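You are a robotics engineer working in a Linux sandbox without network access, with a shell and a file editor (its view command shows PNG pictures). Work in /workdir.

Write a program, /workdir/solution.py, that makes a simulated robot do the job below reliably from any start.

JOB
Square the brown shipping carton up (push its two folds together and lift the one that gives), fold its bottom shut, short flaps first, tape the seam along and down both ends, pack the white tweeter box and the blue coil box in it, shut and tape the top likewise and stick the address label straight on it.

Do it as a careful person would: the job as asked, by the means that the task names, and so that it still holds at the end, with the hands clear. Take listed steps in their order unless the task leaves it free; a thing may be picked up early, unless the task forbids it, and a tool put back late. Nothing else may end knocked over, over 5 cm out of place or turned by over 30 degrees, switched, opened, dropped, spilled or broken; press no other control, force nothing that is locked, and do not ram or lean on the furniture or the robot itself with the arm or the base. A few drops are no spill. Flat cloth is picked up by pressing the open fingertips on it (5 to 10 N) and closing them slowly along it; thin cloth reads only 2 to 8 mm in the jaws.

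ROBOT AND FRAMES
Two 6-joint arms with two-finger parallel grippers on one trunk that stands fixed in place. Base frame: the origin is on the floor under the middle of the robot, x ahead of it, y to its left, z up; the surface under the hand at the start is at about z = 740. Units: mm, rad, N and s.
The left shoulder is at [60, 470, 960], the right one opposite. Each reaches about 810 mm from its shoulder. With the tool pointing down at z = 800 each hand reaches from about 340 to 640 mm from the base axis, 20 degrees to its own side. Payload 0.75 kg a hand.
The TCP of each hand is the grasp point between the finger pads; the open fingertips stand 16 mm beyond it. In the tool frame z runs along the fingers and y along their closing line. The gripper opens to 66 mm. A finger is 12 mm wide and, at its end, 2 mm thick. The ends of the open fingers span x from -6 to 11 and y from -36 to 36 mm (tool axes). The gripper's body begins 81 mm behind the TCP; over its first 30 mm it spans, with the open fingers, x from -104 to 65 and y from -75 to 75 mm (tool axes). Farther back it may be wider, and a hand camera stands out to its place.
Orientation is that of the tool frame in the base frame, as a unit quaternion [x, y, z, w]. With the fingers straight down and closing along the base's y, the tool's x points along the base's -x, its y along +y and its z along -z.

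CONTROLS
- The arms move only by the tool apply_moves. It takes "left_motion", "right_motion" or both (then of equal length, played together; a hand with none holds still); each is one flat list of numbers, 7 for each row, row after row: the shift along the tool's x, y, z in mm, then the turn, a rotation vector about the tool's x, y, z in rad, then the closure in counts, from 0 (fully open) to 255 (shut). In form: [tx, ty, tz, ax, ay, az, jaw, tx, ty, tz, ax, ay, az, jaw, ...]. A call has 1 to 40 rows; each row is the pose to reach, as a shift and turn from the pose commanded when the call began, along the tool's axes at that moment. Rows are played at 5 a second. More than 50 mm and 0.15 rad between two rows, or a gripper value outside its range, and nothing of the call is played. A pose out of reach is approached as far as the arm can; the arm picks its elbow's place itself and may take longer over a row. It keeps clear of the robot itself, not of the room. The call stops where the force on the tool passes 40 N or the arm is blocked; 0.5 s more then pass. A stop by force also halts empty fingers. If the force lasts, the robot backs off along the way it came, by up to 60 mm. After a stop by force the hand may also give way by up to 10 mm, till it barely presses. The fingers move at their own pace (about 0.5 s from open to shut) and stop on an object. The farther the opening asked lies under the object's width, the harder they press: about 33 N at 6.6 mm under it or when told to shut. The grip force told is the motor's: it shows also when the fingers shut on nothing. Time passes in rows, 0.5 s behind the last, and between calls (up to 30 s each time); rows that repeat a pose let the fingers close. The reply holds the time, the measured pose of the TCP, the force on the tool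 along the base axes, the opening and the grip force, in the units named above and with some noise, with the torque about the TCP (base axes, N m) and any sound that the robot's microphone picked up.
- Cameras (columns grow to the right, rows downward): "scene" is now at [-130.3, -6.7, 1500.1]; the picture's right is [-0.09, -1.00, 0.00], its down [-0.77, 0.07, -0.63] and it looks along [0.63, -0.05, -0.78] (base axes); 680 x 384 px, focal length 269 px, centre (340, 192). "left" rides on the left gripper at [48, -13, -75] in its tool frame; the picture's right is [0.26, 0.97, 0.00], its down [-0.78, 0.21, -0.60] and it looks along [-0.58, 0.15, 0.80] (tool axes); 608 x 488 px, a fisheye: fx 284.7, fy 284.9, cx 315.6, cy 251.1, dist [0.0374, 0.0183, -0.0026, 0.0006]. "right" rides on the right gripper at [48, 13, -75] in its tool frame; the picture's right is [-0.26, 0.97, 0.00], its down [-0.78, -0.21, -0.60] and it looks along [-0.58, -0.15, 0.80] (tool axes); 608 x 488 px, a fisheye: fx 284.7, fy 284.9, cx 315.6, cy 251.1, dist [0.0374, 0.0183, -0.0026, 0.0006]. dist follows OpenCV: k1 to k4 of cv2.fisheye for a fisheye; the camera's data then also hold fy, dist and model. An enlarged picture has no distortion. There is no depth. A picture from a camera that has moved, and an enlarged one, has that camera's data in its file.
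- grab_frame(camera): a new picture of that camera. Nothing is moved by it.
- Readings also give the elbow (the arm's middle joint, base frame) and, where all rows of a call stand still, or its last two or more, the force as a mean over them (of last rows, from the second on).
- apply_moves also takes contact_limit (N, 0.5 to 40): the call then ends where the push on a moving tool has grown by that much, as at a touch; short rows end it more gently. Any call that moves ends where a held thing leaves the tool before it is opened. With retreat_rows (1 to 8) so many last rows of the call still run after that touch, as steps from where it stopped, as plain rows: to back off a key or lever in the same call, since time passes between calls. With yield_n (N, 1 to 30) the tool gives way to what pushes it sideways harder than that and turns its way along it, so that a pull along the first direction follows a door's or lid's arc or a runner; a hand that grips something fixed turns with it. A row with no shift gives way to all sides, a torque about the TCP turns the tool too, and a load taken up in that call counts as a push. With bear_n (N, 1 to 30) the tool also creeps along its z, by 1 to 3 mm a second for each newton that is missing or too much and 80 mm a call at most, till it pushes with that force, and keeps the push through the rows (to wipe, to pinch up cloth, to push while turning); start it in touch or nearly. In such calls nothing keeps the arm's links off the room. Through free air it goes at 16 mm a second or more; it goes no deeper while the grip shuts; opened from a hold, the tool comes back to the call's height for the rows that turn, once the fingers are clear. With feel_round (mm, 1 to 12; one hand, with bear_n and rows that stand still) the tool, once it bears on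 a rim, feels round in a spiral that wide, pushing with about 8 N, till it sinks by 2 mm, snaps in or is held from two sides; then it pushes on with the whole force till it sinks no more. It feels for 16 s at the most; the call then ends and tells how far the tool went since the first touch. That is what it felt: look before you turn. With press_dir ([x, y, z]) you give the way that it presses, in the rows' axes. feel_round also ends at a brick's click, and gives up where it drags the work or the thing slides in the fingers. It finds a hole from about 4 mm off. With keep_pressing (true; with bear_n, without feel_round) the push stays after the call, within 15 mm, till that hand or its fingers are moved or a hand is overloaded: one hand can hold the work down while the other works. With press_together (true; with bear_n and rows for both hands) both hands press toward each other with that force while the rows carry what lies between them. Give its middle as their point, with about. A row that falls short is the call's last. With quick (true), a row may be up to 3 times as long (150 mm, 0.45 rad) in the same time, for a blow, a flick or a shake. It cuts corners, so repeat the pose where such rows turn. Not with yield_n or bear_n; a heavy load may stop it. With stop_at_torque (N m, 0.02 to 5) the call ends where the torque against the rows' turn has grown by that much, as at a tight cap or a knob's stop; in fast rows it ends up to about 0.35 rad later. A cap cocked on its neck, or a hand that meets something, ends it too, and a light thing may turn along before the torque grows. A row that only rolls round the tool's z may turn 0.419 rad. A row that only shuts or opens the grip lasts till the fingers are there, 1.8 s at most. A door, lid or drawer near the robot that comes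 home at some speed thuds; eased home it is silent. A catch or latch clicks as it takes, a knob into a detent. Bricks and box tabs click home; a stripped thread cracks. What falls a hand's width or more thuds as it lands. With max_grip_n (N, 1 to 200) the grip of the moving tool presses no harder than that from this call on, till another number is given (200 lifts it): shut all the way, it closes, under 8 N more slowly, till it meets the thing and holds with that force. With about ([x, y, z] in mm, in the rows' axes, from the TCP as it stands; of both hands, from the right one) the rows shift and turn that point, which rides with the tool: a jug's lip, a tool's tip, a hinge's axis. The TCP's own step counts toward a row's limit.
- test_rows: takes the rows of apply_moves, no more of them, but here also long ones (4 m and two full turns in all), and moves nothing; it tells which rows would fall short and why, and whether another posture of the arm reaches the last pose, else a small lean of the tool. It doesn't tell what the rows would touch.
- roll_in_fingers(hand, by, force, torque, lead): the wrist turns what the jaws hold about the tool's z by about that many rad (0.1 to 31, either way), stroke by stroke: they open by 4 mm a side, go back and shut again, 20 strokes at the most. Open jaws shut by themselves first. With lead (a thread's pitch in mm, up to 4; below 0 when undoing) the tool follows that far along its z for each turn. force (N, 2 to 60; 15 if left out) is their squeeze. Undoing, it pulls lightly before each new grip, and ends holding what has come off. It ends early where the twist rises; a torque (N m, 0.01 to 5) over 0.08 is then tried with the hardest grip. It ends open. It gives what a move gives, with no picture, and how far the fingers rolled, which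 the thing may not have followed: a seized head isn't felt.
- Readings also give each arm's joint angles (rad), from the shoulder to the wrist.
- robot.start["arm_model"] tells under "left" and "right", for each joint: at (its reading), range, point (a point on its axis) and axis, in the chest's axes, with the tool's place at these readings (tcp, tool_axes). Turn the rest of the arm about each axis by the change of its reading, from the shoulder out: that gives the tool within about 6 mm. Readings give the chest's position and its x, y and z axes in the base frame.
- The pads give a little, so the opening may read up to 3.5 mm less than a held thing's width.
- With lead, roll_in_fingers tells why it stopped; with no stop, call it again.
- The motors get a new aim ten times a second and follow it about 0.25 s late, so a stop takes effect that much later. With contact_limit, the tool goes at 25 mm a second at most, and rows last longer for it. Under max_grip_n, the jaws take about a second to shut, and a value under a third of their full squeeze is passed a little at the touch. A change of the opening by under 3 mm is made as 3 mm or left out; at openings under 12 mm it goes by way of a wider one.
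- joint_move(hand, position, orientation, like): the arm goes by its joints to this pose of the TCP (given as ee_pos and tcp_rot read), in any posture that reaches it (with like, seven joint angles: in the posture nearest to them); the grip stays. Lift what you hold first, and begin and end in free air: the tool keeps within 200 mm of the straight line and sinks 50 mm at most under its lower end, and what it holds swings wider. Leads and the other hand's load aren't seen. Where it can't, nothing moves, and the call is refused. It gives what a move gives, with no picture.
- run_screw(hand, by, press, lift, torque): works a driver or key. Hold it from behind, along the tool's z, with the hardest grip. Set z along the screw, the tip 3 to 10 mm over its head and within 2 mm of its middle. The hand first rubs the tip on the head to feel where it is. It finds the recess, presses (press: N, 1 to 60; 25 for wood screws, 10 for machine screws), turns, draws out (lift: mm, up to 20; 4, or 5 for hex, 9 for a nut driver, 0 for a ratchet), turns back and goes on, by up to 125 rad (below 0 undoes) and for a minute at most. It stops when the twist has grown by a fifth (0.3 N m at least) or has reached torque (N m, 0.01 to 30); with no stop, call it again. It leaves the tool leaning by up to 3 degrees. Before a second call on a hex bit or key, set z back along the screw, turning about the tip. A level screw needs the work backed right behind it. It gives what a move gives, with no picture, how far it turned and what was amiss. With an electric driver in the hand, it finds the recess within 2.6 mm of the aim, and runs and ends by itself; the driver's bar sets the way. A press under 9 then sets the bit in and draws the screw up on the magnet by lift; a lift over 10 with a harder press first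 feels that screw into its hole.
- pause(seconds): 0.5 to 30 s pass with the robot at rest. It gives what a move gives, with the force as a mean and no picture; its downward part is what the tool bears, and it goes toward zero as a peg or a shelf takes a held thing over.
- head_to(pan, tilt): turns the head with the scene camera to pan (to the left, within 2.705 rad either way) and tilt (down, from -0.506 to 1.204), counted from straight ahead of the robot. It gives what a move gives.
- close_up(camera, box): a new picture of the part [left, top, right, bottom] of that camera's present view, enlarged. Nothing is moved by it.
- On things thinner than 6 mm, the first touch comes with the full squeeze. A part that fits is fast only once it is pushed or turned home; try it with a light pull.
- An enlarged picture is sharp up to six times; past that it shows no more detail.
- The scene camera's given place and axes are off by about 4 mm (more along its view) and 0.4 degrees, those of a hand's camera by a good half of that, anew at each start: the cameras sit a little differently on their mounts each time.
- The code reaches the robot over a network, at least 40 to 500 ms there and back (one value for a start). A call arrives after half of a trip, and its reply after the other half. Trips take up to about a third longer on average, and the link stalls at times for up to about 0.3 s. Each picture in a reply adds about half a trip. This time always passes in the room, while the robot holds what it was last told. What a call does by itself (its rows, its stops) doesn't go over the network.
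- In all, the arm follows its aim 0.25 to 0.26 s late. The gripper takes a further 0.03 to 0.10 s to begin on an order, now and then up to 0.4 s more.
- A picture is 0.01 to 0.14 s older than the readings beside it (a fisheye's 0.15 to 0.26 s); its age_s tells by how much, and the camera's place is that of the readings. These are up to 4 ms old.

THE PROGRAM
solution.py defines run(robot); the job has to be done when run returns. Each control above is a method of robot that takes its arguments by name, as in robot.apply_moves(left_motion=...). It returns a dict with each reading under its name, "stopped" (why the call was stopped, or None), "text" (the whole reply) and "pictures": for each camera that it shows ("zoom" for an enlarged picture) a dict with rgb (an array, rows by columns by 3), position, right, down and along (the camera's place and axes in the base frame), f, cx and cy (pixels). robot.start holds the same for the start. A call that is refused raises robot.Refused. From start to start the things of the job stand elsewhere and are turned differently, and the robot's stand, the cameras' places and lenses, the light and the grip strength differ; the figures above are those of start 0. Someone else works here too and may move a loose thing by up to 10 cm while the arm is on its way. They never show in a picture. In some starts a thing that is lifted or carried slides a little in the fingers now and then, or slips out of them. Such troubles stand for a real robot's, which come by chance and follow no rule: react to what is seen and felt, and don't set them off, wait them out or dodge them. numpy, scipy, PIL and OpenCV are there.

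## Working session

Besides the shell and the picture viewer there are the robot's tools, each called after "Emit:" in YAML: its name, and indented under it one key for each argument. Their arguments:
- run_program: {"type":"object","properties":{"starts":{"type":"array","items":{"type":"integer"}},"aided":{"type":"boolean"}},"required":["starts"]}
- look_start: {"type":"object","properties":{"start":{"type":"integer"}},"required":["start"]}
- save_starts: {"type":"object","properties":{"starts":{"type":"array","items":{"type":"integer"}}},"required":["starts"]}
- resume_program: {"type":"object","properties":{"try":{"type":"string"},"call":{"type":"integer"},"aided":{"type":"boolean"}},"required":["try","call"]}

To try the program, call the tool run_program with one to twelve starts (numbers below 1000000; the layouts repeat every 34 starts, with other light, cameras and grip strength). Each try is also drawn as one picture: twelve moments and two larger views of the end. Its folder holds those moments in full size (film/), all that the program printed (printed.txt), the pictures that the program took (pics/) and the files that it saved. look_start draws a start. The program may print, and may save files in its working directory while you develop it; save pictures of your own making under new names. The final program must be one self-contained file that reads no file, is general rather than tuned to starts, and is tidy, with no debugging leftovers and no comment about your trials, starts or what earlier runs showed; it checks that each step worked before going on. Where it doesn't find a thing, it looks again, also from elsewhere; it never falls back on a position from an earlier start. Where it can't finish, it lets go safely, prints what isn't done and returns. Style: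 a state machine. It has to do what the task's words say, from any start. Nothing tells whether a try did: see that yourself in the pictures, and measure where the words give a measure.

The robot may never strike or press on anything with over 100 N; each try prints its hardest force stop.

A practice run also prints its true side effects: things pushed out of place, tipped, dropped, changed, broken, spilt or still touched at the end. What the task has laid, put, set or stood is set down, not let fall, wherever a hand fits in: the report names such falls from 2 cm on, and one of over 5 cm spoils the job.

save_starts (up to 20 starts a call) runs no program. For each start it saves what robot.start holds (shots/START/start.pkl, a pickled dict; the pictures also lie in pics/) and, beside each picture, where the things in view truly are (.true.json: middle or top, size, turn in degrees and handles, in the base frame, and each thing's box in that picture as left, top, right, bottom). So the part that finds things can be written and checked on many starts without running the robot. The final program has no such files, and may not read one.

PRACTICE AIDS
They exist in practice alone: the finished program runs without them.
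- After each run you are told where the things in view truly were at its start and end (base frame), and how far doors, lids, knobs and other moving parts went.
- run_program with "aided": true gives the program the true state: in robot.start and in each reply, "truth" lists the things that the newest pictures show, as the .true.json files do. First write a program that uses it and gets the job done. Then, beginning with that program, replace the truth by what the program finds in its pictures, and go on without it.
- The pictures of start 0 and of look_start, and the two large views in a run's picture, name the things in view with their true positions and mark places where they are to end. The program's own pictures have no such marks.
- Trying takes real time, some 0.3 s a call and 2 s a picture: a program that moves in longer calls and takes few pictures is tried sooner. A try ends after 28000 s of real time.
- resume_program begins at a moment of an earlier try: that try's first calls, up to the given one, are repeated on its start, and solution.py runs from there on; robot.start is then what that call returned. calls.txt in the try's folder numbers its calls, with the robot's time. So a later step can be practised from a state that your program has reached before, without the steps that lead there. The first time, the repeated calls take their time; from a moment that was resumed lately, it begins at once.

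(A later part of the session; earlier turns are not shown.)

```bash
cd /workdir; ls; wc -l src/*
```

```text
__pycache__
dev
pics
runs
scratch
shots
solution.py
src
start0
tools
x
   251 src/a_geometry.py
   266 src/b_vision.py
   106 src/c_things.py
   218 src/d_rig.py
   286 src/e_scene.py
   224 src/f_plans.py
   259 src/g_planner.py
   553 src/h_job.py
   155 src/z_dev.py
  2318 total
```

```bash
cd /workdir; cat src/f_plans.py
```

```text
# ---------------------------------------------------------------- plans
# A plan gives each hand its poses, the first of them in free air. A carton's u points to the right.

def part(plan, first, last=None):
    return {hand: poses[first:last] for hand, poses in plan.items()}


def offset(plan, shifts):
    return {hand: [shifted(pose, shifts.get(hand, 0)) for pose in poses] for hand, poses in plan.items()}


def drawn_back(pose):
    return shifted(pose, Z * 20 - pose.axes[:, 2] * 40)


def rim_plan(start, goal, tilt, roll):
    """The left hand takes the tray by its left rim and slides it to the goal."""
    side = 90 * round((90 - start[2]) / 90)

    def grip(values, up, gap):
        out = heading(values[2] + side) * (TRAY[side % 180 // 90] / 2 - 4)
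        return put(at(values, TABLE + up) + out, tool(values[2] + side + 180, tilt, roll), gap)

    return {LEFT: [grip(start, 90, 17), grip(start, 25, 17), grip(start, 12, 17), grip(goal, 12, 0), grip(goal, 90, 17)]}


def drag_plan(hand, start, goal, point, toward, tilt, roll):
    """Shut fingertips press on a point of the flat carton and slide it; they go on a little for what they trail."""
    path = [Frame(start + (goal - start) * share)(*point) for share in np.linspace(0, 1, 7)]
    path.append(path[-1] + (path[-1] - path[-2]) * 9 / max(norm(path[-1] - path[-2]), 2))
    stations = [(path[0], 90), (path[0], 22), *((place, 12) for place in path), (path[-1], 90)]
    return {hand: [put(place + Z * up, tool(toward, tilt, roll), 0) for place, up in stations]}


def opened(flat, shear):
    """The values of the lying tube that the flat carton opens into."""
    return vec(*Frame(flat)(-75)[:2], flat[2], shear)


def fold_pad(frame, along, up):
    """The open right hand, with the edge of its outer pad at this point of the lying carton's midline."""
    return put(frame(along, 0, up), turn(frame.v, 14) @ tool(frame.yaw + 90), OPEN, vec(0, -33, 16))


def on_arc(frame, shear, push, up=0.0):
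    """The pad at the rising fold, pushing toward the other one."""
    return fold_pad(frame, LENGTH / 2 + 2 + WIDTH * cos(shear) - push, 3 + WIDTH * sin(shear) + up)


def square_plan(lying, swing, tilt):
    """The left fingertips come down behind the left fold, and the right pad beside the right one, to raise it."""
    frame, shear = Frame(lying), lying[3]
    axes, slide = flush(frame.yaw + swing, tilt, frame.u), np.clip(frame.yaw + 63, -20, 20) / 2
    return {LEFT: [put(frame(-LENGTH / 2 - back, slide, up), axes, 0) for back, up in ((25, 90), (9, 9), (7, 0), (7, 0))],
            RIGHT: [on_arc(frame, shear, -8, 87), on_arc(frame, shear, -8, 6), on_arc(frame, 60, 5), on_arc(frame, 132, 3)]}


def raise_plan(lying, goal, on_flaps, swing, tilt):
    """The right hand takes the lying tube by its upper long flap, turns that end up, and stands it at the goal."""
    start, end = Frame(lying), Frame(goal)

    def pinch(across, up, gap):
        return put(start(WIDTH * cos(lying[3]) / 2, across, WIDTH + 3 + up), tool(start.yaw + 90, tilt, -90) @ turn(Y, swing), gap)

    def hang(up, lean):
        return put(end(0, WIDTH / 2, wall_middle(on_flaps) - TABLE + 88 + up), tool(end.yaw + 90, lean, -90) @ turn(Y, swing), 0)

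    held, high = pinch(-92, 22, 0), hang(75 if on_flaps else 110, -8)
    lifted = shifted(held, Z * (high.place[2] - held.place[2]) * 0.75)
    return {RIGHT: [pinch(-135, 70, OPEN), pinch(-143, 0, OPEN), pinch(-88, 0, OPEN), held,
                    between(lifted, high, 0.3), high, hang(40, -5), hang(0, -5), hang(90, 0)]}


def short_flap_plan(carton, on_flaps, tilt):
    """Each hand's inner finger folds a short flap in; then the fingers close over flap and wall to crease it."""
    frame, hinge = Frame(carton), wall_middle(on_flaps) - TABLE + SHORT_HINGE
    stations = [(-25, 120, OPEN), (-16, 56, OPEN)]
    stations += [(54 * sin(a) - 2 * cos(a), 54 * cos(a) + 2 * sin(a), OPEN) for a in (*range(0, 121, 15), 130)]
    stations += [(26, -36, 30), (16, -36, 20), (42, -30, OPEN), (50, 10, OPEN), (45, 110, OPEN)]
    plan = {}
    for hand, side, lean in ((LEFT, -1, tilt), (RIGHT, 1, 12)):
        axes = turn(frame.u, 12) @ tool(frame.yaw + 90 + 90 * side, lean, 90 * side)
        inner = -np.sign(axes[:, 1] @ frame.u) * side
        plan[hand] = [put(frame(side * (LENGTH / 2 - inward), 15, hinge + up), axes, gap, TIP + Y * inner * gap / 2)
                      for inward, up, gap in stations]
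    return plan


def hold_pose(carton, on_flaps, up, along=-78.0, across=0.0, gap=60):
    """The left hand over the long flaps."""
    frame = Frame(carton)
    return put(frame(along, across, wall_middle(on_flaps) - TABLE + LONG_HINGE + up), tool(frame.yaw, 40, 180), gap)


def long_flap_plan(carton, on_flaps):
    """The left hand folds the near long flap and the right hand the far one, opposite each other."""
    frame, hinge = Frame(carton), wall_middle(on_flaps) - TABLE + LONG_HINGE
    stations = [(118, 115), (118, 58), (84, 58), (62, 56), (42, 50), (28, 34), (22, 15), (24, 0)]
    return {LEFT: [hold_pose(carton, on_flaps, up, -48, -min(across, 106), 0) for across, up in stations],
            RIGHT: [put(frame(-62, across, hinge + up), tool(frame.yaw + 180, 30, 180), 0) for across, up in stations]}


def carry_plan(start, goal, up, lean, swing, roll):
    """Both hands' shut tips squeeze the standing carton and slide it from start to goal. The tools lean off their
    walls, and swing by so much at most toward an easy azimuth."""
    side = 90 * round((-72 - (start[2] + goal[2]) / 2) / 90)
    stations = [(start, 195, 24), (start, up, 14)]
    stations += [(start + (goal - start) * gone, up, 0) for gone in np.linspace(0, 1, 7)]
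    stations += [(goal, up, 16), (goal, 195, 24)]
    plan = {LEFT: [], RIGHT: []}
    for values, height, gap in stations:
        for hand, inward, easy in ((LEFT, values[2] + side, -75), (RIGHT, values[2] + side + 180, 120)):
            point = at(values, TABLE + height) - heading(inward) * ((WIDTH if side % 180 else LENGTH) / 2 + CARD + gap)
            swung = np.clip(wrap(easy - inward), -swing, swing)
            axes = flush(inward + swung, np.degrees(np.arcsin(sin(lean) / cos(swung))), heading(inward))
            plan[hand].append(put(point, axes @ turn(Z, roll), 0))
    return plan


def tip_plan(carton, lying, lean, first, roll):
    """Both hands squeeze the short walls near the robot, and lay the carton over on its far wall. The tools turn
    along about its length, from the angle `first`. Its foot is brought back in the air, as it would jam on the table."""
    start, end = Frame(carton), Frame(lying)
    top = wall_middle(True) - TABLE

    def pair(angle, gap, up):
        share = min(angle / 66, 1)
        foot = start(0, WIDTH / 2 + 1) * (1 - share) + end(0, -top) * share
        frame = Frame([*foot[:2], start.yaw + (end.yaw - start.yaw) * share])
        across, height = -132 * cos(angle) + (top + 3) * sin(angle), 132 * sin(angle) + (top + 3) * cos(angle)
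        return {hand: put(frame(side * (LENGTH / 2 + CARD + gap), across, height + up),
                          turn(frame.u, first - min(angle, 60)) @ tool(frame.yaw + 90 + 90 * side, lean, roll), 0)
                for hand, side in ((LEFT, -1), (RIGHT, 1))}

    poses = [pair(0, 24, 70), pair(0, 14, 0), pair(0, 0, 0), *(pair(a, 0, 9) for a in (5, 15, 30, 45, 60)),
             pair(70, 0, 6), pair(80, 0, 4), pair(87, 2, 2), pair(87, 18, 4), pair(87, 24, 60)]
    return {hand: [both[hand] for both in poses] for hand in HANDS}


def gun_plan(values, roll=0, draw=None):
    """The right hand takes the gun by its handle and raises it, drawing its roller along the table, till it hangs in line."""
    frame, draw = Frame(values), draw or np.clip(norm(values[:2] - SHOULDER[RIGHT][:2]) - 280, 30, 170)
    arc = [Pose(frame(245 - 245 * cos(rise) + 28 * sin(rise) - draw * min(rise / 40, 1), 0, 245 * sin(rise) + 28 * cos(rise)),
                tool(frame.yaw, tilt, roll), 0) for rise, tilt in ((0, 0), (15, 0), (30, 5), (40, 20), (48, 41), (62, 28), (76, 13))]
    return {RIGHT: [shifted(arc[0], Z * 90, OPEN), shifted(arc[0], 0, OPEN), *arc[1:], shifted(arc[-1], Z * 40),
                    Pose(vec(430, -560, 1130), tool(frame.yaw, 10, roll), 0)]}


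def shove_plan(start, goal, along, tilt, roll):
    """The right hand takes the lying gun by its handle and slides it to the goal."""
    stations = [(0, 90, OPEN), (0, 0, OPEN), *((gone, 0, 0) for gone in (0.25, 0.5, 0.75, 1)), (1, 90, OPEN)]
    frames = [(Frame(start + (goal - start) * gone), up, gap) for gone, up, gap in stations]
    return {RIGHT: [Pose(frame(along, 0, 28 + up), tool(frame.yaw, tilt, roll), gap) for frame, up, gap in frames]}


def topple_plan(edge, way, swing, tilt):
    """The shut right fingertips tip the upright gun over this edge; they rise along its side as they push."""
    arc = [(88 * sin(angle) - 50 * cos(angle), 88 * cos(angle) + 65 * sin(angle)) for angle in (0, 15, 30, 45)]
    return {RIGHT: [put(edge + way * along + Z * up, tool(azimuth(way) + swing, tilt), 0)
                    for along, up in ((-80, 200), (-80, 80), *arc, (15, 200))]}


def roller_plan(carton, on_flaps, held, stations):
    """The right hand with the gun; each station: the roller's place along the seam and over the top, the gun's lean."""
    frame, poses = Frame(carton), []
    for along, up, lean in stations:
        x = -Z * cos(lean) - frame.u * sin(lean)
        axes = np.stack([x, np.cross(frame.v, x), frame.v], 1) @ held.axes.T
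        poses.append(put(frame(along, 0, wall_middle(on_flaps) - TABLE + LONG_HINGE + 1.5 + up), axes, 0, held.place))
    return {RIGHT: poses}


def pack_plan(name, values, carton, floor, tilt, side):
    """The right hand takes a box across its width, and sets it down in the middle of the carton."""
    frame, grip = Frame(carton), BOXES[name][2] - 20
    take, leave = tool(values[2] + side, tilt), tool(frame.yaw + 90, tilt)
    over = wall_middle(False) + LONG_HINGE + FLAP + grip + 32
    away = at(values, TABLE) - frame.middle
    beside = frame.middle + unit(away) * min(norm(away), 220)
    return {RIGHT: [*(put(at(values, TRAY_FLOOR + grip + up), take, gap) for up, gap in ((75, OPEN), (0, OPEN), (60, 0))),
                    put(at(beside, over), take, 0),
                    *(put(at(frame(0, 20), z), leave, 0) for z in (over, floor + grip + 20, floor + grip - 3))]}


def peel_plan(values, swing, roll, tilt):
    """The left hand pinches the label's free end and lifts it off the feeder."""
    frame = Frame(values)
    stations = [(-20, 90, 30), (-24, 12, 30), (0, 0, 30), (0, 0, 0), (-5, 20, 0), (-10, 60, 0), (-30, 140, 0)]
    return {LEFT: [put(frame(along - 43, 0, FEEDER_TOP - TABLE + up), tool(frame.yaw + swing, tilt, roll), gap)
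                   for along, up, gap in stations]}


def pinched(swing, roll):
    """The label's middle and axes in the tool's axes, as that pinch takes it."""
    axes = turn(Y, -swing * roll / 90) @ np.stack([Z, X, Y], 1)
    return Pose(TIP + axes[:, 0] * 43, axes)


def label_spot(carton):
    return vec(*Frame(carton)(0, -22)[:2], carton[2])


def lay_plan(spot, held, roll, tilt):
    """The left hand lays the label down straight, from its far end on, lets go and draws back."""
    frame, top = Frame(spot), wall_middle(False) - TABLE + LONG_HINGE + 2
    axes = tool(frame.yaw, tilt, roll) @ turn(Y, np.degrees(np.arctan(held.axes[2, 1] / held.axes[0, 1])))
    stations = [(-15, 100, 0), (-15, 75, 0), (-27, 50, 0), (-37, 30, 0), (-41, 15, 0), (-43, 7, 0),
                (-43, 9, 10), (-52, 10, 10), (-65, 12, 10), (-80, 25, 10), (-90, 70, 10)]
    pinched = TIP + X * (held.place - held.axes[:, 0] * 43)[0]
    return {LEFT: [put(frame(along, 0, top + up), axes, gap, pinched) for along, up, gap in stations]}


def view_pose(carton, on_flaps):
    """The right hand's camera looks along the carton's top, and at its right end."""
    frame = Frame(carton)
    return put(frame(215, 0, wall_middle(on_flaps) - TABLE + LONG_HINGE + 75), tool(frame.yaw + 180, 5), OPEN)


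def dab_pose(spot, along, up):
    """The half open right fingertips over the label."""
    frame = Frame(spot)
    return put(frame(along, 0, wall_middle(False) - TABLE + LONG_HINGE + 2 + up), tool(frame.yaw + 180, 25, 180), 46)
```

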